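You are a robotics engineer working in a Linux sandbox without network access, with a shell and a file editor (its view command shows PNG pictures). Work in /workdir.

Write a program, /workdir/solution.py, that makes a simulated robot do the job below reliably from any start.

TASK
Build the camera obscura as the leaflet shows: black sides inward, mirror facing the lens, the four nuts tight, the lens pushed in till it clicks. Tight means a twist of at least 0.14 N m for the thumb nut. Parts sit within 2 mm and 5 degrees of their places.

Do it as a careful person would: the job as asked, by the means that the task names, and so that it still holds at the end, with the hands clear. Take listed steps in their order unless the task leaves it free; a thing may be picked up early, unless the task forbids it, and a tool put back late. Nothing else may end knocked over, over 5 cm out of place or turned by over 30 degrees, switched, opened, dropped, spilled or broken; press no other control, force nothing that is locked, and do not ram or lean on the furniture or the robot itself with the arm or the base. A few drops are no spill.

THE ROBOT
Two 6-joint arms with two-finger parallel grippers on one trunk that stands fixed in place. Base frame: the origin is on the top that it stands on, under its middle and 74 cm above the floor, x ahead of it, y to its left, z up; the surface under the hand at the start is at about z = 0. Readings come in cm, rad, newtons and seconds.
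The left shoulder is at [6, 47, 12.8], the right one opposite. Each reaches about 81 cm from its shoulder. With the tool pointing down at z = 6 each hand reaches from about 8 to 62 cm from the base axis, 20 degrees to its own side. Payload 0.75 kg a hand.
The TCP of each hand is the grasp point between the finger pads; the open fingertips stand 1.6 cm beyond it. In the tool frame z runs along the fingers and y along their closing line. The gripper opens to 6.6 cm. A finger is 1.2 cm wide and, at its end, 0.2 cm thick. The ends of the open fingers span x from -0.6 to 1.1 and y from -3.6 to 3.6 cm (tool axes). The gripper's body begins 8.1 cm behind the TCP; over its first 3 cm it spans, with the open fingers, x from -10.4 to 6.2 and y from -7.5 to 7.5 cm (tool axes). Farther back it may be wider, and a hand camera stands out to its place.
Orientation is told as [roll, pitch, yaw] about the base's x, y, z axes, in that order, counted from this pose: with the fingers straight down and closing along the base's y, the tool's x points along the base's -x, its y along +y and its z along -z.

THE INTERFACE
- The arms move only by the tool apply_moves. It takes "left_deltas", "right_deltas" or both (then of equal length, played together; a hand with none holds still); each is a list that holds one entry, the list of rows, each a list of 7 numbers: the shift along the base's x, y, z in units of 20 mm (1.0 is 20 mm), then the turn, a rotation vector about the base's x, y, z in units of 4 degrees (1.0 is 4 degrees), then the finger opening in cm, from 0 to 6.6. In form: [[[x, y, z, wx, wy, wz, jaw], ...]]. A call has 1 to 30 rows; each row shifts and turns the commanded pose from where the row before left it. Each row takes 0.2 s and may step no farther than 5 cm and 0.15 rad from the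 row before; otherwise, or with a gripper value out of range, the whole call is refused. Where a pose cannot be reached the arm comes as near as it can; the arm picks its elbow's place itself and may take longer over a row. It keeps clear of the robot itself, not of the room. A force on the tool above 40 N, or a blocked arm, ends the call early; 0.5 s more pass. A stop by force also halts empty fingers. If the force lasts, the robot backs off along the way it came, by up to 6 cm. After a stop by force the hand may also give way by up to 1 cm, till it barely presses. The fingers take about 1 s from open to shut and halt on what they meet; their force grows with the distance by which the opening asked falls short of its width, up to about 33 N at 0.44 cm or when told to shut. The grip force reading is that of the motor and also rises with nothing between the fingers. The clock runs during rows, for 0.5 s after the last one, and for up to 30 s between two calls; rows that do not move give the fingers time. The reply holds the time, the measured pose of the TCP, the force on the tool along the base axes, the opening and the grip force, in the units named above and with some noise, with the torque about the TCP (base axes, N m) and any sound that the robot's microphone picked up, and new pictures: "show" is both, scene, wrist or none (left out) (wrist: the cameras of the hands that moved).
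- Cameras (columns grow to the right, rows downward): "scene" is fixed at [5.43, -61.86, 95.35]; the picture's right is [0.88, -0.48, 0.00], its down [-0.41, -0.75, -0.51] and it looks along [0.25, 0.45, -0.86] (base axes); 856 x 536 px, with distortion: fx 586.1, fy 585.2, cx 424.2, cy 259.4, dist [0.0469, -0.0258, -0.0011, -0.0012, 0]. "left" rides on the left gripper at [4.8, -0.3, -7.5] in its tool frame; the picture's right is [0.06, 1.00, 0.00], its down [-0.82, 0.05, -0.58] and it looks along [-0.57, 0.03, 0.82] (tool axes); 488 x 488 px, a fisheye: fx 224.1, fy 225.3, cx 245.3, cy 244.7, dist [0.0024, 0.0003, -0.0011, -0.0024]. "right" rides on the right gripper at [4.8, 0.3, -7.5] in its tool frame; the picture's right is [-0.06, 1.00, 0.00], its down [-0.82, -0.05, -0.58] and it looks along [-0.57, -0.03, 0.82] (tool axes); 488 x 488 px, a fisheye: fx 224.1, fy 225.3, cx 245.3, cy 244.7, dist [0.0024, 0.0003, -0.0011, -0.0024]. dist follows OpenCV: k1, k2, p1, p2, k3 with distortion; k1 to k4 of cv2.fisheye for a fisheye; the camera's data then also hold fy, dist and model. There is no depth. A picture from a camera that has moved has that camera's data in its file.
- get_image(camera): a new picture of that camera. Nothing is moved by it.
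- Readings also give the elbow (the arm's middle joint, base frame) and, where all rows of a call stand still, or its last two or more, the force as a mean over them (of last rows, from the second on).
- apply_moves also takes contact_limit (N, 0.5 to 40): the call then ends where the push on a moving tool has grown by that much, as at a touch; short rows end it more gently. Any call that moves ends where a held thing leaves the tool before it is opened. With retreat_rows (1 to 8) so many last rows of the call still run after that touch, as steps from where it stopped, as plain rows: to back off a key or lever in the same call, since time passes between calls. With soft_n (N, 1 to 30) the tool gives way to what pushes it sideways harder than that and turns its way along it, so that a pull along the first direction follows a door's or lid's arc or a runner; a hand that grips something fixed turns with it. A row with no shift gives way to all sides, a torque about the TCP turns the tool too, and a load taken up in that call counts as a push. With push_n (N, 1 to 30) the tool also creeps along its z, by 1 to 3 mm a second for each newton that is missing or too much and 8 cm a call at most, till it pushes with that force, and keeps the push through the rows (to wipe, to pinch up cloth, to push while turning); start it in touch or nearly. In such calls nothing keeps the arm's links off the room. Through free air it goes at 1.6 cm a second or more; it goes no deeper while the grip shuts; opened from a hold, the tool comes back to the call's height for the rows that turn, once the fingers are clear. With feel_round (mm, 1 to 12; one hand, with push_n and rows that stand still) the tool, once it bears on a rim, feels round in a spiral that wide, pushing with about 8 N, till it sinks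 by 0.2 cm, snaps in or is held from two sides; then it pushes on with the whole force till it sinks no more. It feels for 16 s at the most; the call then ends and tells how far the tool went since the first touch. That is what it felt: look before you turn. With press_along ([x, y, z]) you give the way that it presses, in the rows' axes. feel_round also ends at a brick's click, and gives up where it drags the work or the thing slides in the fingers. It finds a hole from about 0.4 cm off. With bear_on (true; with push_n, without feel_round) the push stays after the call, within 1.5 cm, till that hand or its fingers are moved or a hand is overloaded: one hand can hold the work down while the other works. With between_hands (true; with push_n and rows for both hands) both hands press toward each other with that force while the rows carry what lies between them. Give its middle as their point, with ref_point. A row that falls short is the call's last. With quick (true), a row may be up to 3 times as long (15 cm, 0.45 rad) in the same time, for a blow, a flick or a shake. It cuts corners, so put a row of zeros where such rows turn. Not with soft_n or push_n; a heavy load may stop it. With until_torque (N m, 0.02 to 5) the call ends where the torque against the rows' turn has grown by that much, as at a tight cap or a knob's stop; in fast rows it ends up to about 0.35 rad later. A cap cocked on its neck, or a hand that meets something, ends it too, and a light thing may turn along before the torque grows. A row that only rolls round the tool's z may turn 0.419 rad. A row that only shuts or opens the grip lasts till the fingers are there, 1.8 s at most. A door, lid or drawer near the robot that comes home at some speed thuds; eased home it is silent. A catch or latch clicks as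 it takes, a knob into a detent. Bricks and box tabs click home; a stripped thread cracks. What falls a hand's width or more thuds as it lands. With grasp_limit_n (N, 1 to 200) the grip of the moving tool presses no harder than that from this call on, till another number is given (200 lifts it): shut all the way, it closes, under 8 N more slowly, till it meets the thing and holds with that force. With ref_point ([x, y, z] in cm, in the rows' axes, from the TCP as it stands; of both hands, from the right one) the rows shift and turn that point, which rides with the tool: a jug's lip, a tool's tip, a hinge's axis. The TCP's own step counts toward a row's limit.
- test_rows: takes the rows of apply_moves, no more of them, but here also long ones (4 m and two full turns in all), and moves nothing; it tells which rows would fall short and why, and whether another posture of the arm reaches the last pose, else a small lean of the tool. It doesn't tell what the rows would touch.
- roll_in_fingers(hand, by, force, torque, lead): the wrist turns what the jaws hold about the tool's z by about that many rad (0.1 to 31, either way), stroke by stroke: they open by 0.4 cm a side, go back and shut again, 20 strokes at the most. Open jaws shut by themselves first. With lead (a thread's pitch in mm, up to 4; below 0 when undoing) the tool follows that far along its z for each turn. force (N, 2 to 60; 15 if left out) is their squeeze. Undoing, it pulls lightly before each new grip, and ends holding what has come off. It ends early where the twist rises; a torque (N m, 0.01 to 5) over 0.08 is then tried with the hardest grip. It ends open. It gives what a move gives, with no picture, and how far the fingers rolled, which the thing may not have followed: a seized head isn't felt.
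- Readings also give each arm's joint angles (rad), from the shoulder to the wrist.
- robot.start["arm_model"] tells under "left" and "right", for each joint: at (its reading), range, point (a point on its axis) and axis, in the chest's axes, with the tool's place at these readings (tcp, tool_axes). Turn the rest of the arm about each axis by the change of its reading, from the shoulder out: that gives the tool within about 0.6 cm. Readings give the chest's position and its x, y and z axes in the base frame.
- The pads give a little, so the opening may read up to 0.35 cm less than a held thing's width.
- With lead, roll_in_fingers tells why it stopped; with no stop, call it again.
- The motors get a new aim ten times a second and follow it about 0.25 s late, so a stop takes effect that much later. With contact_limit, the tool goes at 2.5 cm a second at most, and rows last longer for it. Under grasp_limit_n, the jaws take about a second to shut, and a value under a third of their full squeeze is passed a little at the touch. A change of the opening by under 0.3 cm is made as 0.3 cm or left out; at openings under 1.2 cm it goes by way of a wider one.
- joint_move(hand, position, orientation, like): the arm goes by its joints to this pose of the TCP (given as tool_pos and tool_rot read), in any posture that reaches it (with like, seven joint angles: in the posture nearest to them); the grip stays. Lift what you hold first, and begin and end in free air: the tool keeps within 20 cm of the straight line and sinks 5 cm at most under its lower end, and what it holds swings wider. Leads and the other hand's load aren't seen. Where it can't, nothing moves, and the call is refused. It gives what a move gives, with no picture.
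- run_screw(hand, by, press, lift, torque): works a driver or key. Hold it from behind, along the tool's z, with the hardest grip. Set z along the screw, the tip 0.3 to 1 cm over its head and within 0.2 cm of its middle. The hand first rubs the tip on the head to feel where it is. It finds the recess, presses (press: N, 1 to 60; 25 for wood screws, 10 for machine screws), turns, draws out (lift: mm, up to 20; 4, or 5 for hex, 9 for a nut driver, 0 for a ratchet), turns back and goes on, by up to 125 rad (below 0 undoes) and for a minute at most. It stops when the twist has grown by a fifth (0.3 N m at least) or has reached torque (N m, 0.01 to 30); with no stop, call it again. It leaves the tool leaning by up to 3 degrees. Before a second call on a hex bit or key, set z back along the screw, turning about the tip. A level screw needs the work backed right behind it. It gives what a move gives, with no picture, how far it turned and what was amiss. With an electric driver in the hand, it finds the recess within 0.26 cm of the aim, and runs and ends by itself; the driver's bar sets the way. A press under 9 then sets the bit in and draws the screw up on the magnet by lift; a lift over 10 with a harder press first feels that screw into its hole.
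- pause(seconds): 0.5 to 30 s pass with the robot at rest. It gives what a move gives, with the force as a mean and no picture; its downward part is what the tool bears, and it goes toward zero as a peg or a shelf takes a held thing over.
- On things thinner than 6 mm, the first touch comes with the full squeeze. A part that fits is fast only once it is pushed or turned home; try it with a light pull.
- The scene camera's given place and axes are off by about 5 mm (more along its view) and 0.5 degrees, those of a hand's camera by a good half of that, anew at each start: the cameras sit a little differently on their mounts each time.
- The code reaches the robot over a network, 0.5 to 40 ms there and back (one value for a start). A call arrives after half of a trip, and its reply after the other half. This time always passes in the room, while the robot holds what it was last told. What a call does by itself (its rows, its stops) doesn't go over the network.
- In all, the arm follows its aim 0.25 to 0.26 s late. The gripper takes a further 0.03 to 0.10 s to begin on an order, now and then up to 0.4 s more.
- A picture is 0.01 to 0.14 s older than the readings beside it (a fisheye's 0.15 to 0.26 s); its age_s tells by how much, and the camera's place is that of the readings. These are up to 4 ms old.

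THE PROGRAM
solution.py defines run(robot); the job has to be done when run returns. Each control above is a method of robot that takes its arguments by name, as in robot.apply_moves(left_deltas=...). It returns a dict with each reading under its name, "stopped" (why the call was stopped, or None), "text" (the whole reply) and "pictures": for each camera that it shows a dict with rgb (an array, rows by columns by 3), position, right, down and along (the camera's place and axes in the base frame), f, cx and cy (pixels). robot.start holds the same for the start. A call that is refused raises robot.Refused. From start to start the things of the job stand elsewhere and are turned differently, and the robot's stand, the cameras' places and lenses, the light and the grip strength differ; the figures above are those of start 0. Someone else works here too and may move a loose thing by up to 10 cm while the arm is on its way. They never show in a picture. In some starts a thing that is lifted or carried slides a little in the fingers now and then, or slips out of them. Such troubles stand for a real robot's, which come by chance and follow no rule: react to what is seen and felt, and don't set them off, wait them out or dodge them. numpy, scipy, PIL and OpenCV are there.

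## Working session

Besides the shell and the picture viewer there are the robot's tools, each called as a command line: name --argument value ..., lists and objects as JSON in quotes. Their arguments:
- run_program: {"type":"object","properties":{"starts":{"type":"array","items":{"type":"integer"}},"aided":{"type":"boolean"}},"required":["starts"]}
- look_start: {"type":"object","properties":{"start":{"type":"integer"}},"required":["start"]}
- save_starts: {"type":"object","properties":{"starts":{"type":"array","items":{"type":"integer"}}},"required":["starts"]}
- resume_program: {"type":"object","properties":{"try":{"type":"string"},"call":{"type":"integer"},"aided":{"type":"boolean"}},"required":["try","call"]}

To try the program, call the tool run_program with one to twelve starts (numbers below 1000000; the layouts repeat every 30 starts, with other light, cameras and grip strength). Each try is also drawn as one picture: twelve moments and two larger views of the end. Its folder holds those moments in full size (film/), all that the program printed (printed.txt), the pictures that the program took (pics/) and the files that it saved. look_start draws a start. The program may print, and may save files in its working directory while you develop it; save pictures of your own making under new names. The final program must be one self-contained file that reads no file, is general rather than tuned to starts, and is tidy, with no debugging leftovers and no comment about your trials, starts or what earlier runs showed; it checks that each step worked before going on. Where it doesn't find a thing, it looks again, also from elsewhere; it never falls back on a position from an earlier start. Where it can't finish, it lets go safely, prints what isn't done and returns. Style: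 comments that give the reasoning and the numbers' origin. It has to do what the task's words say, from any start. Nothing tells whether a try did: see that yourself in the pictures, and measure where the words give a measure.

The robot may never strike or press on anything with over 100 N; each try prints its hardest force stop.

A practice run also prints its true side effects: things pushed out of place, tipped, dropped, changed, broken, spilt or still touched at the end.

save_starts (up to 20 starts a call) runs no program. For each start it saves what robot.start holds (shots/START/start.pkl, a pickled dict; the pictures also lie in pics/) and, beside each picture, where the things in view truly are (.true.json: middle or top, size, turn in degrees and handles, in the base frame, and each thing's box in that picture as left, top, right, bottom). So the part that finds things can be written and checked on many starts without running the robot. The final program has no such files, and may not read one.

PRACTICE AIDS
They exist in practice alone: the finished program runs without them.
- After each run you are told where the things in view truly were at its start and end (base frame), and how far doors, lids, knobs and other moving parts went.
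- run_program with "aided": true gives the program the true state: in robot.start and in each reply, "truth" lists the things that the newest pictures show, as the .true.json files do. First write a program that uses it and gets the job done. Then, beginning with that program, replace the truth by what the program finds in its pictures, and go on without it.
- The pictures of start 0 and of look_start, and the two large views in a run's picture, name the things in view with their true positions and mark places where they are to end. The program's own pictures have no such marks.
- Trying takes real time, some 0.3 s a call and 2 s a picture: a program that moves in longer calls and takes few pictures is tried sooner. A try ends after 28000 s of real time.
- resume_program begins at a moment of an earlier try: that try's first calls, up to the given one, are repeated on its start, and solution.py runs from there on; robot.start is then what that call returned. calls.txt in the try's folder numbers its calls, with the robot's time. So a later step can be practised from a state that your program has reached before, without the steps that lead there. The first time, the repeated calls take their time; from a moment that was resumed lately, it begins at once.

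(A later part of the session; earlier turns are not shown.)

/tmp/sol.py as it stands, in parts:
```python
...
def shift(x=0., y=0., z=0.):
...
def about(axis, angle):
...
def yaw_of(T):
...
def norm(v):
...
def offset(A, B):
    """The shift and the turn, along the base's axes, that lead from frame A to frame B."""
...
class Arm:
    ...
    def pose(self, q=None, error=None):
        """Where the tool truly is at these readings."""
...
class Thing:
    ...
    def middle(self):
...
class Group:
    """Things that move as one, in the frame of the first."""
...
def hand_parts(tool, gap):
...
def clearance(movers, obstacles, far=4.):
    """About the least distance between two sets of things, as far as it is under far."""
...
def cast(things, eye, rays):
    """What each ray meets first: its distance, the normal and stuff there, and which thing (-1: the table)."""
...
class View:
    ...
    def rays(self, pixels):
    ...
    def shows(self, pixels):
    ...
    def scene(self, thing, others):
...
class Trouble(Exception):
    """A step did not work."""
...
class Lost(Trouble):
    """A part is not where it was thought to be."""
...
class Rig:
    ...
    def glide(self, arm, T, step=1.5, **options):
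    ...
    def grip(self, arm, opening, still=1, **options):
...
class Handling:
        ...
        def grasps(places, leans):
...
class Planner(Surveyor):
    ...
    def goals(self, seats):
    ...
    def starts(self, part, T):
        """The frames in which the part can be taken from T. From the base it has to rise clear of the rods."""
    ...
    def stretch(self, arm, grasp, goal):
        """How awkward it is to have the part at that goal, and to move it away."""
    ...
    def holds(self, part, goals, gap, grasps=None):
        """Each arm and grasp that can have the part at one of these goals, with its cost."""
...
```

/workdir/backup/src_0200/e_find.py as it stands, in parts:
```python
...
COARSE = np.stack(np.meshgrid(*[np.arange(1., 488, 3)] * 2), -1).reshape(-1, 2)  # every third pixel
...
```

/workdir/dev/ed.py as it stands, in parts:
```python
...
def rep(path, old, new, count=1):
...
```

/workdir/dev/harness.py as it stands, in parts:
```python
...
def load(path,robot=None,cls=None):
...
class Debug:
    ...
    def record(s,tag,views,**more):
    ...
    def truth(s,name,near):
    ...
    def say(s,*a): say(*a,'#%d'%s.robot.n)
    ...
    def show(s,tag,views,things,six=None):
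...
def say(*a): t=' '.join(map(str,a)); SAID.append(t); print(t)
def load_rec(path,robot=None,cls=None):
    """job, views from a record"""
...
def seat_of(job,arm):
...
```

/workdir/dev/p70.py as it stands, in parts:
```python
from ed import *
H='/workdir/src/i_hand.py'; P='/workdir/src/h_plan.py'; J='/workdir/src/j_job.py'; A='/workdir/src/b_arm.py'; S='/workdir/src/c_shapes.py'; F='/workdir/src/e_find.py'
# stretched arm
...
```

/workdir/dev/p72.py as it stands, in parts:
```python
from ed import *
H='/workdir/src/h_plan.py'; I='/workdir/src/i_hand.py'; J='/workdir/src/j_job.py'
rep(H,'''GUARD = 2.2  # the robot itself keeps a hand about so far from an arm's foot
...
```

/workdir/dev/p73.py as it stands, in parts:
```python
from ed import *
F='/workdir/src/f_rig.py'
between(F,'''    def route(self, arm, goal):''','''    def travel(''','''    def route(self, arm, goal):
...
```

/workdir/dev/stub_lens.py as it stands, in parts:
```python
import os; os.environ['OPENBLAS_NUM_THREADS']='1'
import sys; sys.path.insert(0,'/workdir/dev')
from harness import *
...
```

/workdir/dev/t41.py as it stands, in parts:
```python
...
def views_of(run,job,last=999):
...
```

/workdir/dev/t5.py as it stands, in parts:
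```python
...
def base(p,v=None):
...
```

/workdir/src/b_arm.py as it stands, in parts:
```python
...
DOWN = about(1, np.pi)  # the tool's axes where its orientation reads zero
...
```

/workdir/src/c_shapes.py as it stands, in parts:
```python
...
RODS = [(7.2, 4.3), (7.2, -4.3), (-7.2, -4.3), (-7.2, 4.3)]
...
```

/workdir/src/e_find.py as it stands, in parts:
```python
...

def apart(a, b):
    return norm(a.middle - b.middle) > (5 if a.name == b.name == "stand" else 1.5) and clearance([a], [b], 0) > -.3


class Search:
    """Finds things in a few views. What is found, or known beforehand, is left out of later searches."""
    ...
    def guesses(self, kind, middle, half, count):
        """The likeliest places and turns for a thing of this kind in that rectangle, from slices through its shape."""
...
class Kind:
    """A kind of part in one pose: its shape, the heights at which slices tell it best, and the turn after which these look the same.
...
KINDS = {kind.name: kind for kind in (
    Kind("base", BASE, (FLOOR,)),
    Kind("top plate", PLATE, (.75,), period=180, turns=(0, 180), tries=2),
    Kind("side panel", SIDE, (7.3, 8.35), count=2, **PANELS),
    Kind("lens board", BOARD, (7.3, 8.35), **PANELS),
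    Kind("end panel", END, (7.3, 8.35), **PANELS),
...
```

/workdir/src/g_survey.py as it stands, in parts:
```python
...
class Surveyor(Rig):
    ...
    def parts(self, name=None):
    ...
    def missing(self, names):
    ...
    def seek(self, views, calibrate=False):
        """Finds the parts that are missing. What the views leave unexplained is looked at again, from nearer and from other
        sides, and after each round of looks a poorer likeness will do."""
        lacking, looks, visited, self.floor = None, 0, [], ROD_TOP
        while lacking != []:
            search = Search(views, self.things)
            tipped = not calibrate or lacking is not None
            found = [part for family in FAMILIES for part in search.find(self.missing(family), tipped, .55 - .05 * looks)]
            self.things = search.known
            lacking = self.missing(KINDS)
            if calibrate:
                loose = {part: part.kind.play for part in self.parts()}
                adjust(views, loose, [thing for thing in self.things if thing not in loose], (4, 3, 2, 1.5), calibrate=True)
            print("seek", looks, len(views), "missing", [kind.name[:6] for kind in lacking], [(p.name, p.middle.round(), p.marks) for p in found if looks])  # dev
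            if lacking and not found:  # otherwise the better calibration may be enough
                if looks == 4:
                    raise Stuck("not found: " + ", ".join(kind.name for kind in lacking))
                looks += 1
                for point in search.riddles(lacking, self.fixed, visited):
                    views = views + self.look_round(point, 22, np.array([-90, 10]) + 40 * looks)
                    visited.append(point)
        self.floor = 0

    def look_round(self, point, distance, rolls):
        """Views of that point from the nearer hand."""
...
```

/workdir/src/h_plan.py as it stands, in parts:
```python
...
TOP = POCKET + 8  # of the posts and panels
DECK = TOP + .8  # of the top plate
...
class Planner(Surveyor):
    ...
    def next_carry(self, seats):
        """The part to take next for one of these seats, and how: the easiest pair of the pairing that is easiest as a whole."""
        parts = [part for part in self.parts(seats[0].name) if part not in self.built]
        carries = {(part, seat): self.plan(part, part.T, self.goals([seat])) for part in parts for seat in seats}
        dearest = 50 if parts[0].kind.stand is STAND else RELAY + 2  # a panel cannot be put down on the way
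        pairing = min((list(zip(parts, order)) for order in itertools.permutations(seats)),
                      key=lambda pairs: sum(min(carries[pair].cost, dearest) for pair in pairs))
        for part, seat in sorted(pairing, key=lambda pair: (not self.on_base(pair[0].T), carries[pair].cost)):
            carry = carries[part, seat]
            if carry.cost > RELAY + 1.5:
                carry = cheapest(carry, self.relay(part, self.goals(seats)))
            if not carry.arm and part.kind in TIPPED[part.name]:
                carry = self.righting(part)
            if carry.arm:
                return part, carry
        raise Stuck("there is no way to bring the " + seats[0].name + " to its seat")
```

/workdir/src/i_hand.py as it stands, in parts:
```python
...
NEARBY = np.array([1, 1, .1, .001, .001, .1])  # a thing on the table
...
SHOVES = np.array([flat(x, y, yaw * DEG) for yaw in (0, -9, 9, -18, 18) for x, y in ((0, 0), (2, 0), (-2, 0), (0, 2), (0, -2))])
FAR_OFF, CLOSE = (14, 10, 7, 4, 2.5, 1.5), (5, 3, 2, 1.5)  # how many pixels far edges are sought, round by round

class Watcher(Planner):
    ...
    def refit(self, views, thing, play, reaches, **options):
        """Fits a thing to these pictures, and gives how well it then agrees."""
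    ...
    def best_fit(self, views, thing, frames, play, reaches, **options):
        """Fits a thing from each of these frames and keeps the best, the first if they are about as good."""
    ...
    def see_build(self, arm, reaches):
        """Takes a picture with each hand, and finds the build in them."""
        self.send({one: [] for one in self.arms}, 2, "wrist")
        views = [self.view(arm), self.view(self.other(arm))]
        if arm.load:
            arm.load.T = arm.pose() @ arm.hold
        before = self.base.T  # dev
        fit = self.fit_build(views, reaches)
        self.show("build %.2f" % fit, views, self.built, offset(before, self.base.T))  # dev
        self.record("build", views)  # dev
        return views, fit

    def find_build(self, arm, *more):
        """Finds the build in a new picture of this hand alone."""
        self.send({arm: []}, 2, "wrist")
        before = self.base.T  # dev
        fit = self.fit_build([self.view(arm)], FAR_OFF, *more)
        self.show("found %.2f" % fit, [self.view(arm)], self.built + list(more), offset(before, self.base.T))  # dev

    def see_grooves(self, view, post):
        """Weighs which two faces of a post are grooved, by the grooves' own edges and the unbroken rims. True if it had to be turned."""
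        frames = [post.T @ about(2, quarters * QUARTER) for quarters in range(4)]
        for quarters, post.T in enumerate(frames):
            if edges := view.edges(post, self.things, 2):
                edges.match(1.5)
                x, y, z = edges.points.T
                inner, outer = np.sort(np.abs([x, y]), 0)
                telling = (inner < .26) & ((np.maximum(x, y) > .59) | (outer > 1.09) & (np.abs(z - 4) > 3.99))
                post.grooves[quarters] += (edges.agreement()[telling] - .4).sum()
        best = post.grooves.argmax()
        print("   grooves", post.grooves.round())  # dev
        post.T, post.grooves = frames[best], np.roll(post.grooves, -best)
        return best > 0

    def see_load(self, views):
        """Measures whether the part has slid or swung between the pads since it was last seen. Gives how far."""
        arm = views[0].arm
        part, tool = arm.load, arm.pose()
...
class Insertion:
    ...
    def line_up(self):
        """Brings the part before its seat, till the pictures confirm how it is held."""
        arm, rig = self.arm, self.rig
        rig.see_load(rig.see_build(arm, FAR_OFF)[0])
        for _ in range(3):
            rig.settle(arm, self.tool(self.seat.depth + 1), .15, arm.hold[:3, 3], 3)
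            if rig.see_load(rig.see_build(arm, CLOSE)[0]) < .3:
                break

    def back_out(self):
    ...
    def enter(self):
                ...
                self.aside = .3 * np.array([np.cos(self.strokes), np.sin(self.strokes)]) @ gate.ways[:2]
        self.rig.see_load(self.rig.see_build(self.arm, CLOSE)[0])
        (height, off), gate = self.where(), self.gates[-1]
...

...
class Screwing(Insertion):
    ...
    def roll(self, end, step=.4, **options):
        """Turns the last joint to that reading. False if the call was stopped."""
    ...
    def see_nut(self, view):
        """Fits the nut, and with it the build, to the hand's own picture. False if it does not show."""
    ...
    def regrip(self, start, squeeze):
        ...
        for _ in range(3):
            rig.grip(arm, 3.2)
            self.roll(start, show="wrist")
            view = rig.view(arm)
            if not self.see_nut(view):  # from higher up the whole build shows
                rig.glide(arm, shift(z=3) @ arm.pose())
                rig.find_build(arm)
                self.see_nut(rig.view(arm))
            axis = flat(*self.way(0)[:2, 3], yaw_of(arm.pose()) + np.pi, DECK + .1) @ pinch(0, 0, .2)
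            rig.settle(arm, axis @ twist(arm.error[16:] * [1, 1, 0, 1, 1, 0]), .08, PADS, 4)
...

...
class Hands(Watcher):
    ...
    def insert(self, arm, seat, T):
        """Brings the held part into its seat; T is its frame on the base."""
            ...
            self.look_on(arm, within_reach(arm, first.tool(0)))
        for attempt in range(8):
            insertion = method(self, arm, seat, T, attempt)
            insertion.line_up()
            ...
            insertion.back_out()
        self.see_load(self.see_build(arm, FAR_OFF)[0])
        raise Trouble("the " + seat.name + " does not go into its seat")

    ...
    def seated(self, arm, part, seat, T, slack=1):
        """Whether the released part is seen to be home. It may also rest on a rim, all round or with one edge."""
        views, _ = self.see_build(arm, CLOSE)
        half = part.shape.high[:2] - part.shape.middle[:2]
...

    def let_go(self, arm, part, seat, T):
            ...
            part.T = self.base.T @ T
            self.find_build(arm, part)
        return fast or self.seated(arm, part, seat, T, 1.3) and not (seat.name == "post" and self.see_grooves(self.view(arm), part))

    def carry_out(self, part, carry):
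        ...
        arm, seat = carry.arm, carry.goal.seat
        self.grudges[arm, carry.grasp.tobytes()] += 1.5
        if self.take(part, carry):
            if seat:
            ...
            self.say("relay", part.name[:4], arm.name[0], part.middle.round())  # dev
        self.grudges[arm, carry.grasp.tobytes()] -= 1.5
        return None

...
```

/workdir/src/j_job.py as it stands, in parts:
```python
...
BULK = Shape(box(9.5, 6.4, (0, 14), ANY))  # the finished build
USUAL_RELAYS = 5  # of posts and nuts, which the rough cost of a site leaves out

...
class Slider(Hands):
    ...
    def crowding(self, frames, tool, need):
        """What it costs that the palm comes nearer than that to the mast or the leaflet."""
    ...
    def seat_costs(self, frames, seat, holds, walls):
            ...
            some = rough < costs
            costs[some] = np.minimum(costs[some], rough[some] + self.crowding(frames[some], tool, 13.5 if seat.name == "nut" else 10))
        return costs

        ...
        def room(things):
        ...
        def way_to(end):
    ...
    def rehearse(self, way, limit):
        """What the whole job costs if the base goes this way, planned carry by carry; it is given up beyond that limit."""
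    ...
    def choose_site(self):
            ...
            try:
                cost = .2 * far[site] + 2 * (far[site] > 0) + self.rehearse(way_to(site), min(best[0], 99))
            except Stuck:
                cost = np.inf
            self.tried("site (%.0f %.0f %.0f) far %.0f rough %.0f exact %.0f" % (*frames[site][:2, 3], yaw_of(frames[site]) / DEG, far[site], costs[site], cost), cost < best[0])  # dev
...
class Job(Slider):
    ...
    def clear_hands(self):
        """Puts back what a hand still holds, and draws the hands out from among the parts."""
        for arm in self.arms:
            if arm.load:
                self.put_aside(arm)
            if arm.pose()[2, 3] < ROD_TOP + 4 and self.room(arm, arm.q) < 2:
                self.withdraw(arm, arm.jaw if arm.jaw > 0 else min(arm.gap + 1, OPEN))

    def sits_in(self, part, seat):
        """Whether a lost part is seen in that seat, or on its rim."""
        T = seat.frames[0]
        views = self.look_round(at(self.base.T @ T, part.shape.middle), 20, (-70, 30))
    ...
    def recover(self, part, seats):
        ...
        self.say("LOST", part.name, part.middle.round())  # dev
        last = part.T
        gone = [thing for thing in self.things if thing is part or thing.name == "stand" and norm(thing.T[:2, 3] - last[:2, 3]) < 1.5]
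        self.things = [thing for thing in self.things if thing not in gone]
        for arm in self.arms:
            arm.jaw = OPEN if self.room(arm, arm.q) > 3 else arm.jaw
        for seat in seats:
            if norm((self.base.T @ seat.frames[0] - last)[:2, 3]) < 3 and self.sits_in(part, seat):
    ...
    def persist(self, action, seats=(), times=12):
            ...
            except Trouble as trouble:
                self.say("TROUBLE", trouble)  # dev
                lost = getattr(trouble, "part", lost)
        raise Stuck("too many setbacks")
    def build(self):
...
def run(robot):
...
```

View /workdir/a.png

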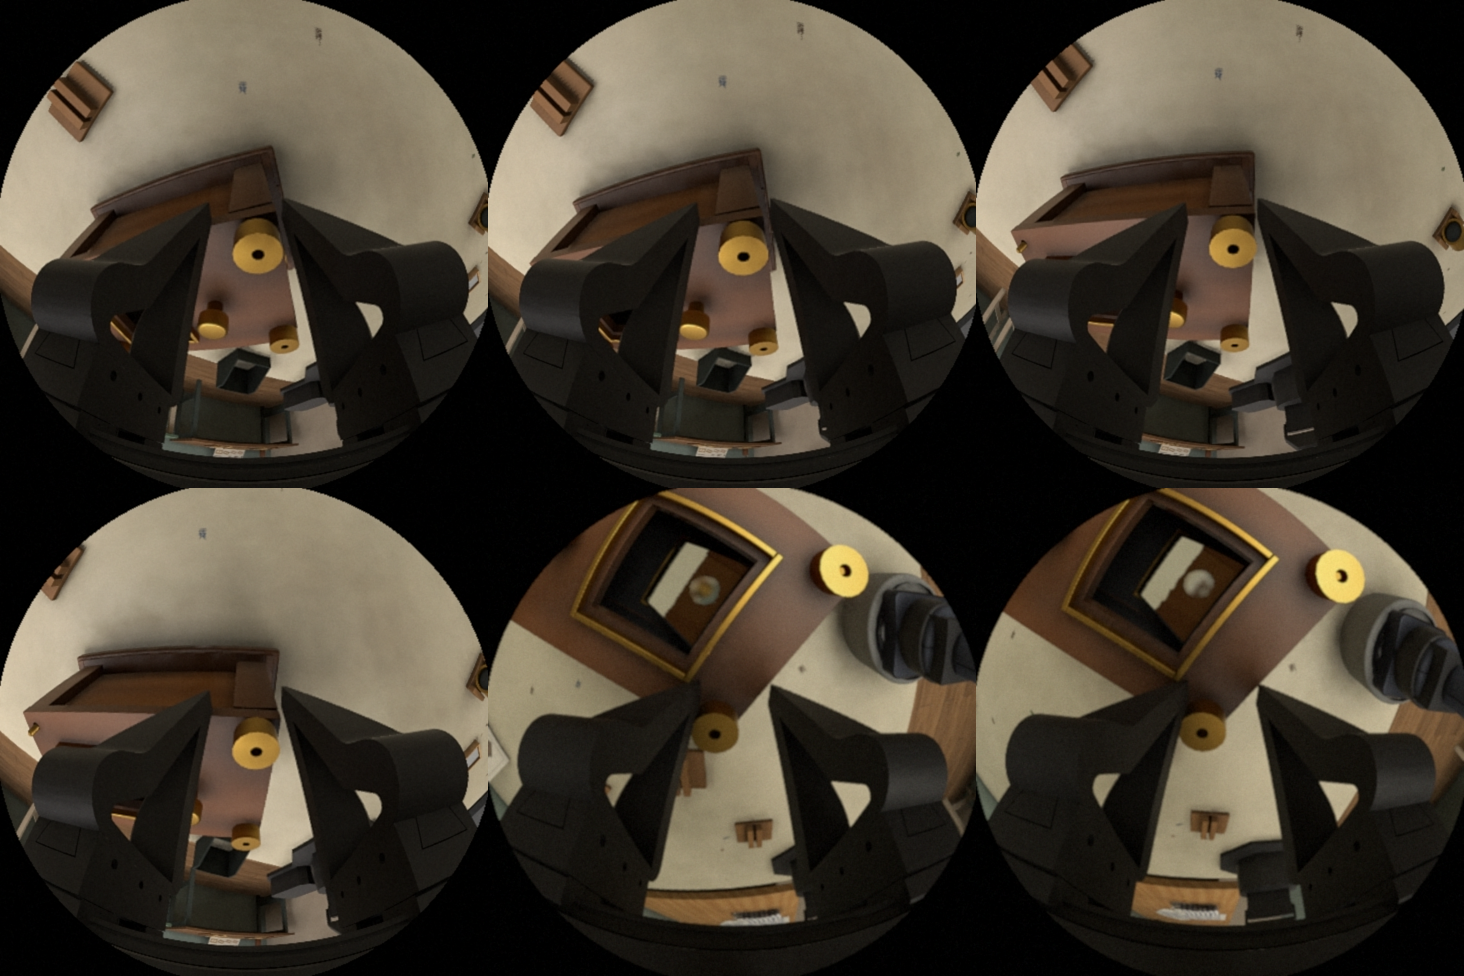

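```bash
cd /workdir; grep -n "class Group" -A18 src/*.py | cut -d- -f3- ; cat > /tmp/p1.py <<'E'
import sys; sys.path.insert(0,'/workdir/dev')
from ed import *
S='/workdir/src/'
# panel facing
rep(S+'e_find.py','''def apart(a, b):''','''def facing(views, panel, others):
    """How surely a panel's black face is where it is thought to be; below 0 it stands the other way round.

    Redness and brightness add up to about 0.75 on its wooden face and to 0.2 on its black one.
    """
    total = 0
    for view in views:
        _, normals, stuff, which = cast(view.scene(panel, others), view.eye, view.rays(COARSE))
        side = normals @ panel.T[:3, 1]
        face = (which == 0) & (np.abs(side) > .9) & np.isin(stuff, (WOOD, BLACK)) & view.shows(COARSE)
        x, y = COARSE[cv2.erode(face.reshape(163, 163).astype(np.uint8), np.ones((3, 3))).ravel() > 0].astype(int).T
        if len(x) >= 5:
            red, green, _ = (np.median(view.rgb[y, x], 0) + 4) / (view.white + 4)
            total += np.sqrt(len(x)) * side[face].mean() * np.clip(.47 - np.log(red / green) - green, -.25, .25)
    return total


def apart(a, b):''')
rep(S+'g_survey.py','''            lacking = self.missing(KINDS)
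''','''            lacking = self.missing(KINDS)
            for panel in found:
                if panel.kind.stand is STAND and facing(views, panel, self.things) < 0:
                    panel.T = panel.T @ about(2, np.pi)
''')
# lift before rolling back
rep(S+'i_hand.py','''            rig.grip(arm, 3.2)
            self.roll(start, show="wrist")
''','''            rig.grip(arm, 3.2)
            rig.glide(arm, shift(z=.7) @ arm.pose())  # lower down, a fingertip may catch on the plate's edge or the screen's frame
            self.roll(start, show="wrist")
''')
rep(S+'i_hand.py','''                rig.find_build(arm)
                self.see_nut(rig.view(arm))
''','''                if rig.find_build(arm) < UNSEEN or not self.see_nut(rig.view(arm)):
                    break
''')
rep(S+'i_hand.py','''FAR_OFF, CLOSE = (14''','''UNSEEN = .23  # where it truly stands the build agrees with a picture to 0.3 or more, elsewhere to about 0.1
ROOF = Kind("top plate", PLATE, (TOP + .75,), period=180, height=TOP)
FAR_OFF, CLOSE = (14''')
rep(S+'i_hand.py','''        self.record("build", views)  # dev
        return views, fit
''','''        self.record("build", views)  # dev
        if fit < UNSEEN and self.grudges[self.base] < 2:  # after two searches it is the view that is poor
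            self.grudges[self.base] += 1
            raise Lost(self.base)
        return views
''')
rep(S+'i_hand.py','''        """Finds the build in a new picture of this hand alone."""''','''        """Finds the build in a new picture of this hand alone, and gives how well it agrees."""''')
rep(S+'i_hand.py','''self.built + list(more), offset(before, self.base.T))  # dev
''','''self.built + list(more), offset(before, self.base.T))  # dev
        return fit

    def relocate(self, *more):
        """Finds the build anew from above, however it has been shoved or turned; what lies on it goes along. False if it does not show."""
        build, before, self.floor = Group(*self.built, *more), self.base.T, ROD_TOP
        riders = [part for part in self.parts() if part not in build.members and self.on_base(part.T)]
        views, self.floor = self.look_round(at(before, (0, 0, 6)), 28, (-100, -20, 60)), 0
        fit = self.refit(views, build, NEARBY, FAR_OFF) if views else 0
        if views and fit < .5:
            search = Search(views, [thing for thing in self.things if thing not in [*build.members, *riders]])
            frames = [T @ about(2, turned) for kind in (KINDS["base"], ROOF) for turned in (0, np.pi)
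                      for _, T in search.guesses(kind, before[:2, 3], (14, 14), 3)]
            fit = self.best_fit(views, build, [build.T, *frames], NEARBY, FAR_OFF)
        self.say("relocate %.2f" % fit, (offset(before, self.base.T) * [1, 1, 0, 0, 0, 57]).round(1))  # dev
        build.put(build.T if fit > .3 else before)
        for part in riders:
            part.T = self.base.T @ inv(before) @ part.T
        return fit > .3
''')
rep(S+'i_hand.py','rig.see_load(rig.see_build(arm, FAR_OFF)[0])','rig.see_load(rig.see_build(arm, FAR_OFF))')
rep(S+'i_hand.py','''            if rig.see_load(rig.see_build(arm, CLOSE)[0]) < .3:
                break
''','''            if rig.see_load(views := rig.see_build(arm, CLOSE)) < .3:
                break
        if self.part.kind.stand is STAND and facing(views, self.part, rig.things) < -3:
            arm.hold, self.part.home.T = arm.hold @ about(2, np.pi), self.part.home.T @ about(2, np.pi)
            raise Trouble("the " + self.part.name + " is held with its black face outward")
''')
rep(S+'i_hand.py','self.rig.see_load(self.rig.see_build(self.arm, CLOSE)[0])','self.rig.see_load(self.rig.see_build(self.arm, CLOSE))')
rep(S+'i_hand.py','self.see_load(self.see_build(arm, FAR_OFF)[0])','self.see_load(self.see_build(arm, FAR_OFF))')
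rep(S+'i_hand.py','views, _ = self.see_build(arm, CLOSE)','views = self.see_build(arm, CLOSE)')
rep(S+'i_hand.py','''            self.find_build(arm, part)
        return fast''','''            if self.find_build(arm, part) < .35:
                self.relocate(part)
        return fast''')
rep(S+'j_job.py','''        last = part.T
        gone = [thing for thing in self.things if thing is part or thing.name == "stand" and norm(thing.T[:2, 3] - last[:2, 3]) < 1.5]
        self.things = [thing for thing in self.things if thing not in gone]
        for arm in self.arms:
            arm.jaw = OPEN if self.room(arm, arm.q) > 3 else arm.jaw
''','''        for arm in self.arms:
            arm.jaw = OPEN if self.room(arm, arm.q) > 3 else arm.jaw
        on_base = inv(self.base.T) @ part.T if self.on_base(part.T) else None
        if on_base is not None and (self.relocate() or len(self.built) > 1) and part is self.base:
            return None
        last = part.T if on_base is None else self.base.T @ on_base
        gone = [thing for thing in self.things if thing is part or thing.name == "stand" and norm(thing.T[:2, 3] - last[:2, 3]) < 1.5]
        self.things = [thing for thing in self.things if thing not in gone]
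''')
E
python /tmp/p1.py; cd src; python -c "import j_job"; grep -n "see_build" *.py; grep -n "" ../runs/065_start102/log.txt | sed -n '/LOST/p;/seek/p' | cut -c1-150; ls ../runs/065_start102/pics/*.png | tail -42 | xargs -n1 basename | tr '\n' ' '; tail -5 ../runs/065_start98/log.txt
```

```text
src/c_shapes.py:126:class Group:
    """Things that move as one, in the frame of the first."""
    pivot = EYE

    def __init__(self, *members):
        self.members = list(members)

    @property
    def T(self):
        return self.members[0].T

    def put(self, T):
        change = twist(untwist(T @ inv(self.T)))
        for member in self.members:
            member.T = change @ member.T


def corners(x, y):
    x, y = [(-a, a) if np.isscalar(a) else a for a in (x, y)]
i_hand.py:98:    def see_build(self, arm, reaches):
i_hand.py:211:        rig.see_load(rig.see_build(arm, FAR_OFF))
i_hand.py:214:            if rig.see_load(views := rig.see_build(arm, CLOSE)) < .3:
i_hand.py:294:        self.rig.see_load(self.rig.see_build(self.arm, CLOSE))
i_hand.py:624:        self.see_load(self.see_build(arm, FAR_OFF))
i_hand.py:652:        views = self.see_build(arm, CLOSE)
1:seek 0 30 missing [] []
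221:LOST post [36.  0.  4.] #276
222:seek 0 3 missing [] []
549:LOST nut [22.  2. 11.] #653
551:seek 0 3 missing [] []
626:LOST nut [25. -2. 10.] #729
628:seek 0 3 missing ['nut'] []
629:seek 1 7 missing ['nut'] []
630:seek 2 11 missing ['nut'] []
631:seek 3 15 missing ['nut'] []
632:seek 4 19 missing ['nut'] []
644:    self.seek(self.look_round(at(last, part.shape.middle) * [1, 1, 0], 28, (-100, -20, 60)))
646:  File "/workdir/src/g_survey.py", line 83, in seek
708_left.png 709_left.png 711_left.png 712_left.png 714_right.png 716_right.png 719_right.png 724_left.png 724_right.png 727_left.png 727_right.png 742_left.png 742_right.png 745_left.png 745_right.png 756_right.png 758_right.png 768_right.png 770_right.png 777_right.png 779_right.png 786_right.png 787_right.png 788_right.png 790_right.png 791_right.png 792_right.png 793_right.png 795_left.png 796_left.png 798_right.png 799_right.png 800_right.png 801_right.png 802_right.png 803_right.png 805_left.png 806_left.png 807_left.png 808_left.png 810_right.png 811_right.png     raise Stuck("there is no way to bring the " + seats[0].name + " to its seat")
f_rig.Stuck: there is no way to bring the nut to its seat

[fail] call 823 t=1630 cpu=194
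STOPPED there is no way to bring the nut to its seat 4 1629.7
```

```bash
cd /workdir/dev; cat > t63.py <<'E'
from t41 import *
import copy as cp
job0=load('/workdir/runs/065_start102/fail.pkl',None,J)
allv=[v for v in views_of('065_start102',job0) if v.n>780]
print([(v.n,v.arm.name[0],v.eye.round()) for v in allv])
j,_=load_rec('065_start102/'+sorted(os.path.basename(f) for f in glob.glob('/workdir/runs/065_start102/rec_*'))[-1],None,J)
print(j.truth('base',j.base.middle), job0.base.T[:2,3], yaw_of(job0.base.T)/DEG)
os.chdir('/tmp')
for sel in ([2,3,4],[3,4],[0,1],[2],[4]):
    job=load('/workdir/runs/065_start102/fail.pkl',None,J); job.robot=type('R',(),dict(n=0))(); job.show=lambda tag,*a:print('   ',tag)
    vs=[v for v in views_of('065_start102',job) if v.n>780]
    job.look_round=lambda *a:[vs[k] for k in sel]
    t=time.time(); ok=job.relocate(); print(sel,ok,job.base.T[:2,3].round(1),round(yaw_of(job.base.T)/DEG),'%.1fs'%(time.time()-t))
E
OPENBLAS_NUM_THREADS=1 python t63.py > /tmp/o1.txt 2>&1 &
cat > t64.py <<'E'
from t41 import *
for d in sorted(glob.glob('/workdir/runs/065_start*/')):
    out=[]
    for f in sorted(glob.glob(d+'rec_*_build.pkl')):
        job,views=load_rec(f[len('/workdir/runs/'):],None,J)
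        p=views[0].arm.load
        if p and p.kind.stand is STAND:
            seat,F=seat_of(job,views[0].arm)
            if (p.T[2,3]-FLOOR)>7: out.append('%s%.0f'%(p.name[0],facing(views,p,job.things)))
    print(d[-9:-1],' '.join(out),flush=True)
E
OPENBLAS_NUM_THREADS=1 python t64.py; wait; cat /tmp/o1.txt
```

```text
start100 s6 s6 s6 s6 s7 e2 e3 l5 l5
start102 s5 s5 s7 s7 e4 e4 l3 l3
start104 s6 s6 s6 s6 e3 e3 l4 l4
start109 s6 s6 s4 s4 e3 e4 l4 l4
start114 s5 s5 s7 s7 e5 e5 l4 l4
start115 s-4 s-3 s5 s5 s4 e5 e5 l-4 l-3
start116 s6 s6 s6 s6 s6 s6 e5 e4 l1 l2
start119 s6 s6 s6 s6 s6 s6 e4 e4 e4 e4 e4 e4 e4 e4 e4 e4 e4 l3 l3
_start91 s3 s4 s5 s5 e2 e1 e1 e0 l3 l4 l4 l3
_start93 s7 s7 s4 s4 e3 e3 l4 l4
_start94 s2 s3 s6 s6 e4 e3 l4 l4
_start98 s5 s5 s7 s7 e4 e4 e4 l3 l3 l3 l3
[(786, 'r', array([24., -8., 30.])), (787, 'r', array([22., -8., 29.])), (788, 'r', array([27., -2., 28.])), (790, 'r', array([ 23., -10.,  28.])), (791, 'r', array([21., -8., 27.])), (792, 'r', array([ 40., -12.,  23.])), (793, 'r', array([ 38., -10.,  24.])), (795, 'l', array([27.,  9., 23.])), (796, 'l', array([30., 11., 25.])), (798, 'r', array([31., -7., 22.])), (799, 'r', array([30., -4., 25.])), (800, 'r', array([ 28., -11.,  24.])), (801, 'r', array([27., -8., 25.])), (802, 'r', array([ 34., -10.,  24.])), (803, 'r', array([35., -7., 25.])), (805, 'l', array([26., 12., 24.])), (806, 'l', array([28.,  9., 25.])), (807, 'l', array([36., 10., 23.])), (808, 'l', array([40.,  3., 24.])), (810, 'r', array([ 39., -21.,  24.])), (811, 'r', array([ 41., -20.,  25.]))]
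{'name': 'camera base', 'centre': [29.3, -1.5, 5.5], 'size': [19.0, 12.8, 11.0], 'yaw': 99.0, 'tilt': 0, 'foot_top_z': [0.0, 11.0]} [17.79 -0.47] 7.387429033209013
    build 0.06 0.08 0.12 0.06 0.12 0.08 0.07 0.57 0.57 0.09 0.28 0.09 0.07
relocate 0.57 [11.3 -1.2  0.   0.   0.  91.1] #0
[2, 3, 4] True [29.1 -1.7] 99 12.7s
    build 0.05 0.09 0.10 0.57 0.10 0.09 0.30 0.58 0.11 0.09 0.30 0.08 0.07
relocate 0.58 [11.4 -1.2  0.   0.   0.  91.1] #0
[3, 4] True [29.2 -1.7] 99 7.7s
    build 0.05 0.08 0.10 0.28 0.10 0.08 0.57 0.58 0.21 0.30 0.29 0.12 0.14
relocate 0.58 [11.4 -1.2  0.   0.   0.  90.9] #0
[0, 1] True [29.2 -1.7] 99 10.0s
    build 0.07 0.06 0.04 0.07 0.04 0.06 0.09 0.67 0.27 0.16 0.30 0.24 0.08
relocate 0.67 [11.3 -1.2  0.   0.   0.  91.1] #0
[2] True [29.1 -1.7] 99 4.0s
    build 0.08 0.61 0.30 0.23 0.30 0.61 0.10 0.61 0.03 0.11 0.12 0.05 0.09
relocate 0.61 [11.4 -1.3  0.   0.   0.  91.1] #0
[4] True [29.2 -1.8] 99 6.2s
```

```bash
cd /workdir/dev; cat > t65.py <<'E'
from t41 import *
job=load('/workdir/runs/065_start98/fail.pkl',None,J)
print('base',job.base.T[:2,3].round(1),yaw_of(job.base.T)/DEG)
for t in job.things:
    if t not in job.built: print(t.name,t.middle.round(1))
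seats=[s for s in job.open_seats if s.name=='nut']; print([(job.base.T@s.frames[0])[:2,3].round(1) for s in seats])
h=HANDLING['nut']
for p in job.parts('nut'):
    if p in job.built: continue
    print('firsts',[(a.name,round(np.arccos(-g[2,2])/DEG),round(c,1)) for a,g,c in job.holds(p,job.starts(p,p.T),h.opening)])
    print('lasts',[(a.name,round(c,1)) for a,g,c in job.holds(p,job.goals(seats),h.loose)])
    for arm in job.arms:
      for s in seats:
        g=h.grasps[0][0]; goal=job.goals([s])[0]; tool=goal.T@g
        print(arm.name,min(job.stretch(arm,g,x) for x in job.goals([s])))
        palm=hand_parts(tool,h.loose)[1]; palm.shape=ROLLING_PALM
        print('   ',sorted((round(float(clearance([palm],[t],9)),1),t.name) for t in job.things+job.fixed)[:3])
E
OPENBLAS_NUM_THREADS=1 python t65.py; grep -n "^site\|^drag\|^relay" ../runs/065_start98/log.txt | cut -c1-330 | tail -22
```

```text
base [16.8 -4.4] 10.586613018217873
leaflet [54.9 -5.  14. ]
crock [71.8 64.  12. ]
hood [ 41.6 -34.6   2.7]
lens [ 37.5 -51.9   2.6]
stand [ 37.7 -51.3   0.8]
stand [33.9  0.8  0.9]
stand [29.8 31.6  0.9]
stand [18.7 10.8  0.9]
screen [  1.6 -24.9   0.7]
stand [14.9 26.2  0.9]
nut [ 6.1 14.4  0.6]
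[array([ 8.9, -1.4])]
firsts [('left', 0, np.float64(0.0)), ('left', 15, np.float64(0.1)), ('left', 15, np.float64(0.1)), ('left', 30, np.float64(0.3)), ('left', 30, np.float64(0.3)), ('left', 45, np.float64(0.9)), ('right', 15, np.float64(1.4)), ('right', 15, np.float64(0.5)), ('right', 30, np.float64(1.4)), ('right', 30, np.float64(1.1))]
lasts []
left 0.0004100710897931868
    [(0.1, 'mast'), (7.8, 'mast'), (8.0, 'top plate')]
right 4.0609468970172455e-12
    [(0.1, 'mast'), (7.8, 'mast'), (8.0, 'top plate')]
4:site (19 -4 11) far 27 rough 14 exact 29 clear nut clear nut mi:r0/0/76 po:r0/0/67 po:l0/0/53 po:l1/15/57 po:r3/30/105 si:l0/0/56 si:r0/15/72 en:l1/15/55 le:l0/15/56 to:r0/0/74 nu:r1/0/70 nu:r1/0/68 nu:r1/0/90 nu:l1/0/57 sc:r1/0/68 ho:r0/0/68 LE:r6/41/118 hold 3
27:relay nut l [-2. 22.  1.] #59
37:relay nut r [ 6. 14.  1.] #78
41:drag r 11 gap 6.19 want [-3.   -1.   69.64] miss [-0.3  0.1 -5.2] #92
46:drag r 8 gap 6.08 want [-1.    4.   29.85] miss [-0.7  0.3  0.7] #111
```

```bash
cd /workdir; cat > /tmp/p2.py <<'E'
import sys; sys.path.insert(0,'/workdir/dev')
from ed import *
S='/workdir/src/'
rep(S+'i_hand.py','rig.things) < -3:','rig.things) < -1.5:')
rep(S+'i_hand.py','''        for attempt in range(8):
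            insertion = method''','''        for attempt in range(4 if method is LevelInsertion else 8):
            insertion = method''')
rep(S+'i_hand.py','''        self.see_load(self.see_build(arm, FAR_OFF))
        raise Trouble("the " + seat.name''','''        self.see_load(self.see_build(arm, FAR_OFF))
        raise Trouble("the " + seat.name''')
rep(S+'i_hand.py','''        self.grudges[arm, carry.grasp.tobytes()] += 1.5
''','''        self.grudges[arm, carry.grasp.tobytes()] += 2
''')
rep(S+'i_hand.py','''        self.grudges[arm, carry.grasp.tobytes()] -= 1.5
''','''        self.grudges[arm, carry.grasp.tobytes()] -= 2
''')
rep(S+'j_job.py','''13.5 if seat.name == "nut" else 10))''','''ROLLING_ROOM if seat.name == "nut" else 10))''')
rep(S+'j_job.py','''USUAL_RELAYS = 5''','''ROLLING_ROOM = 14.5  # the rolling palm sweeps 10.8 cm, and the base may end up 3 cm from its site
USUAL_RELAYS = 5''')
rep(S+'j_job.py','''                cost = .2 * far[site] + 2 * (far[site] > 0) + self.rehearse(way_to(site), min(best[0], 99))
''','''                cost = .2 * far[site] + 2 * (far[site] > 0) + self.rehearse(way_to(site), min(best[0], 99))
                cost += sum(self.crowding(frames[[site]], shift(*rod, DECK) @ DOWN, ROLLING_ROOM)[0] for rod in RODS)
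''')
rep(S+'h_plan.py','''        for part, seat in sorted(pairing, key=lambda pair: (not self.on_base(pair[0].T), carries[pair].cost)):
''','''        # Each nut may shift the build a little, so those near the mast come while there is surely room for them.
        urgent = [seat for seat in seats if seat.name == "nut" and norm((self.base.T @ seat.frames[0])[:2, 3]) < 14]
        for part, seat in sorted(pairing, key=lambda pair: (not self.on_base(pair[0].T), pair[1] not in urgent, carries[pair].cost)):
''')
rep(S+'j_job.py','''                self.say("TROUBLE", trouble)  # dev
''','''                print("Setback:", trouble)
                self.say("TROUBLE", trouble)  # dev
''')
E
python /tmp/p2.py; cd src; python -c "import j_job"; cd ..; cat dev/build.py; cat dev/stub_main.py; sed -n 1,58p dev/harness.py; grep -n "^POLE\|^MAST" src/c_shapes.py; cat dev/t37.py
```

```text
"""src/*.py -> solution.py (self-contained)"""
import glob,re,sys
head=open('/workdir/src/header.txt').read()
parts=[]
for f in sorted(glob.glob('/workdir/src/[a-z]_*.py')):
    lines=[l for l in open(f).read().split('\n') if not re.match(r'from [a-z]_\w+ import \*',l) and not l.rstrip().endswith('# dev')]
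    parts.append('\n'.join(lines).strip('\n'))
text=head+'\n\n\n'.join(parts)+'\n'
text=re.sub(r'\n{4,}','\n\n\n',text)
open(sys.argv[1] if len(sys.argv)>1 else '/workdir/solution.py','w').write(text)
compile(text,'solution','exec')
print(len(text.split('\n')),'lines; suspicious:',[l.strip()[:90] for l in text.split('\n') if re.search(r'self\.(rig\.)?(say|keep|tell|show|record|check|truth|log|told|tried)\b|\bdev\b|\.log\b(?!\()',l)])
import os; os.environ['OPENBLAS_NUM_THREADS']='1'
import sys; sys.path.insert(0,'/workdir/dev')
from harness import *
from j_job import *
class J(Job,Debug): pass
@quiet
def run(robot):
    job=J(Counting(robot))
    try:
        job.build(); say('BUILT',job.reply['clock'])
    except (Stuck,Trouble,robot.Refused) as reason:
        print(traceback.format_exc()); save(job,'fail'); say('STOPPED',reason,len(job.open_seats),job.reply['clock'])
    job.rest()
"""Development only: runs the steps, counts calls, pickles the state after each step."""
import sys,os,time,pickle,traceback,glob
sys.path.insert(0,'/workdir/src'); sys.setrecursionlimit(10000)
import numpy as np
np.set_printoptions(precision=2,suppress=True,linewidth=200)
class Counting:
    def __init__(s,robot,n=0): s.r=robot; s.n=n; s.start=robot.start; s.Refused=robot.Refused; s.log=[]
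    def __getattr__(s,k):
        f=getattr(s.r,k)
        def g(**a):
            if s.n>1450: raise RuntimeError('too many calls')
            r=f(**a); s.n+=1
            return r
        return g
def save(job,name):
    r=job.robot; d=dict(job.__dict__,robot=None,views=None,judged=None)
    pickle.dump((r.n,d),open(f'{name}.pkl','wb'))
    print(f'[{name}] call {r.n} t={job.reply["clock"]:.0f} cpu={time.process_time():.0f}',flush=True)
def load(path,robot=None,cls=None):
    n,job=pickle.load(open(path,'rb'))
    if cls: d=job if isinstance(job,dict) else job.__dict__; job=cls.__new__(cls); job.__dict__.update(d)
    if robot: job.robot=Counting(robot,n)
    import e_find
    for t in job.things+[a.load for a in job.arms if a.load]:
        if t.name in e_find.KINDS: t.shape=t.kind.shape
    return job
def start_no(): return int(os.getcwd().split('start')[-1].split('_')[0])
import copyreg,e_find
def _kind(name,n=0): return ([e_find.KINDS[name]]+e_find.TIPPED[name])[n]
copyreg.pickle(e_find.Kind,lambda k:(_kind,(k.name,([e_find.KINDS[k.name]]+e_find.TIPPED[k.name]).index(k))))
def _shape(name):
    import c_shapes; return getattr(c_shapes,name)
_NAMES={id(v):k for k,v in vars(e_find).items() if isinstance(v,e_find.Shape)}
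copyreg.pickle(e_find.Shape,lambda s:(_shape,(_NAMES[id(s)],)) if id(s) in _NAMES else (e_find.Shape,tuple(s.solids)))
class Debug:
    """mixed into the job while developing"""
    def record(s,tag,views,**more):
        d=dict(s.__dict__,robot=None,views=None,judged=None,reply=dict(s.reply,pictures=None))
        pickle.dump((d,views,more),open(f'rec_{s.robot.n:04d}_{tag}.pkl','wb'))
    def truth(s,name,near):
        t=s.reply.get('truth') or []
        t=t['things'] if isinstance(t,dict) else t
        c=[x for x in t if name.split()[-1] in x['name']]
        return min(c,key=lambda x:np.linalg.norm(np.array(x['centre'])-near)) if c else None
    def check(s,part,T,size,off):
        t=s.truth(part.name,part.middle); b=s.truth('base',s.base.middle); tz='?'
        if t: tz='%.1f t%s'%(t['centre'][2]-(T[2,3]+part.shape.middle[2]),t['tilt'])
        say(' ?%.2f'%size,(off[:3]*10).round().astype(int),(off[3:]*57.3).round().astype(int),tz)
    def keep(s,name): save(s,name)
    def say(s,*a): say(*a,'#%d'%s.robot.n)
    def tell(s,tag,arm,tool=None,point=None):
        from a_geo import offset,DEG,at,inv,frame
        r=s.reply; m=''
        if tool is not None:
            p=arm.hold[:3,3] if arm.load else (0,0,1)
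            B=s.base.T[:3,:3] if arm.load else np.eye(3)
            m='off mm %s deg %s'%(np.round((at(arm.pose(),p)-at(tool,p))@B*10,1),np.round(offset(tool,arm.pose())[3:]@B/DEG,1))
        print(f'   {s.robot.n:3d} {tag} {m} Fz {r[arm.name+"_wrist_force"][2]} gap {arm.gap}',flush=True)
204:MAST = Shape(Rod((0, 0), 4.9, 0, 4.5, ANY), Rod((0, 0), 4.2, 4.5, 6.5, ANY), Rod((0, 0), 3.1, 6.5, 12.5, ANY))
205:POLE = Shape(Prism(corners((-2, 1.5), 1.7), 10, 60, ANY, top=corners((-19, -15.5), 1.7)))  # leans back from the mast
from harness import *
from j_job import *
from multiprocessing import Pool
class J(Job,Debug):
    def say(s,*a): s.said+=' '.join(map(str,a))+' '
    def tried(s,text,best):
        s.said+='\n   '+text+(' '+' '.join(s.told[-1:]) if not best else '')
        if best: s.plan_told=s.told
SURVEYS={}
for f in sorted(glob.glob('/workdir/runs/0[5-9]*/survey.pkl')): SURVEYS[int(f.split('start')[1].split('/')[0])%30]=f
def get(n):
    job=load(SURVEYS[n],None,J); job.robot=type('R',(),dict(n=0))(); job.said=''; job.plan_told=['NONE']
    job.built=[job.base]
    if not any(t.name=='crock' for t in job.things):
        import json
        c=[t for f in glob.glob('/workdir/shots/%d/pics/*.true.json'%n) for t in (lambda d:d['things'] if isinstance(d,dict) else d)(json.load(open(f))) if 'crock' in t['name'] or 'pencil' in t['name']]
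        if c: job.things.append(Thing(CORNER,shift(y=min(79,c[0]['centre'][1]+11)),'crock'))
        else: job.said+='(no crock)'
    for a in job.arms: a.q=HOME.copy(); a.gap=OPEN
    return job
def one(n):
    job=get(n); t0=time.time()
    job.choose_site()
    return '%d (%.0f %.0f %.0f) %.0fs %s\n     %s'%(n,*job.base.T[:2,3],yaw_of(job.base.T)/DEG,time.time()-t0,job.said,' '.join(job.plan_told))
if __name__=='__main__':
    with Pool(2) as p:
        for s in p.imap(one,[int(a) for a in sys.argv[1:]] or sorted(SURVEYS)): print(s,flush=True)
```

```bash
cd /workdir; sed -n 12,32p solution.py; cat > dev/lint.py <<'E'
import symtable,builtins,ast,re,sys
sys.path.insert(0,'/workdir'); import solution
src=open('/workdir/solution.py').read()
def walk(t):
    for s in t.get_symbols():
        if s.is_global() and s.is_referenced() and not hasattr(solution,s.get_name()) and not hasattr(builtins,s.get_name()): print('undefined',s.get_name(),'in',t.get_name())
        if t.get_type()=='function' and s.is_local() and s.is_assigned() and not s.is_referenced() and not s.get_name().startswith(('_','.')) and not any(s.get_name() in c.get_identifiers() for c in t.get_children()): print('unused local',s.get_name(),'in',t.get_name())
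    for c in t.get_children(): walk(c)
walk(symtable.symtable(src,'s','exec'))
tree=ast.parse(src)
attrs={n.attr for n in ast.walk(tree) if isinstance(n,ast.Attribute) and isinstance(n.ctx,ast.Load)}|{n.id for n in ast.walk(tree) if isinstance(n,ast.Name) and isinstance(n.ctx,ast.Load)}
defs={n.name for n in ast.walk(tree) if isinstance(n,(ast.FunctionDef,ast.ClassDef))}|{n.attr for n in ast.walk(tree) if isinstance(n,ast.Attribute) and isinstance(n.ctx,ast.Store)}|{n.id for n in ast.walk(tree) if isinstance(n,ast.Name) and isinstance(n.ctx,ast.Store)}
print('never used:',sorted(d for d in defs-attrs if not d.startswith('_')))
own={n.attr for n in ast.walk(tree) if isinstance(n,ast.Attribute) and isinstance(n.ctx,ast.Load) and (isinstance(n.value,ast.Name) and n.value.id in('self','rig','arm','part','job') or isinstance(n.value,ast.Attribute) and n.value.attr in('rig','arm'))}
print('never set:',sorted(own-defs))
print('longest line',max(map(len,src.split('\n'))))
E
python dev/lint.py
```

```text
"""
import collections
import copy
import functools
import itertools

import cv2
import numpy as np
from scipy.sparse import csr_matrix
from scipy.sparse.csgraph import dijkstra
from scipy.spatial.transform import Rotation

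# ---------------------------------------------------------------- frames (cm, rad)

EYE = np.eye(4)
DEG = np.pi / 180


def frame(place=(0, 0, 0), axes=EYE[:3, :3]):
    T = EYE.copy()
    T[:3, :3], T[:3, 3] = axes, place
undefined place in top
undefined x in top
undefined y in top
undefined z in top
undefined kind in top
undefined name in top
undefined roll in top
undefined slices in top
undefined tipped in top
undefined yaw in top
undefined cost in top
undefined rise in top
undefined level in top
undefined aside in top
undefined down in top
undefined swing in top
unused local middles in weight_torques
unused local angles in __init__
unused local colour in slopes
unused local eye in edges
unused local ys in table
unused local score in find
unused local T in find
unused local here in levers
unused local posture in sweep_views
unused local tipped in seek
unused local rise in starts
unused local z in spots
unused local skin in side_views
unused local search in relocate
unused local half in seated
unused local handling in site_costs
unused local gone in recover
unused local free in rest
never used: []
never set: []
longest line 166
```

```bash
cd /workdir; python - <<'E'
import sys; sys.path.insert(0,'/workdir/dev')
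from ed import *
rep('/workdir/src/j_job.py','''def run(robot):
''','''def run(robot):
    cv2.setNumThreads(1)  # the pictures are small, so more threads only cost processor time
''')
E
python dev/build.py record; tail -32 solution.py
rm -rf backup/src_1000; cp -r src backup/src_1000
```

```text
2694 lines; suspicious: []
            try:
                action()
            except Trouble as trouble:
                print("While clearing the hands:", trouble)


class Recorder:
    """Saves every reply, so that a try can be studied afterwards."""

    def __init__(self, robot):
        import pickle
        self.robot, self.start, self.file, self.dump = robot, robot.start, open("replies.pkl", "wb"), pickle.dump
        self.dump(("start", robot.start), self.file)

    def __getattr__(self, control):
        def call(**arguments):
            reply = getattr(self.robot, control)(**arguments)
            self.dump((control, reply), self.file)
            self.file.flush()
            return reply
        return call


def run(robot):
    cv2.setNumThreads(1)  # the pictures are small, so more threads only cost processor time
    job = Job(Recorder(robot))
    try:
        job.build()
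        print("The camera obscura is built.")
    except (Stuck, Trouble, robot.Refused) as reason:
        print("Stopped:", reason, "- not fitted:", ", ".join(seat.name for seat in job.open_seats))
    job.rest()
```

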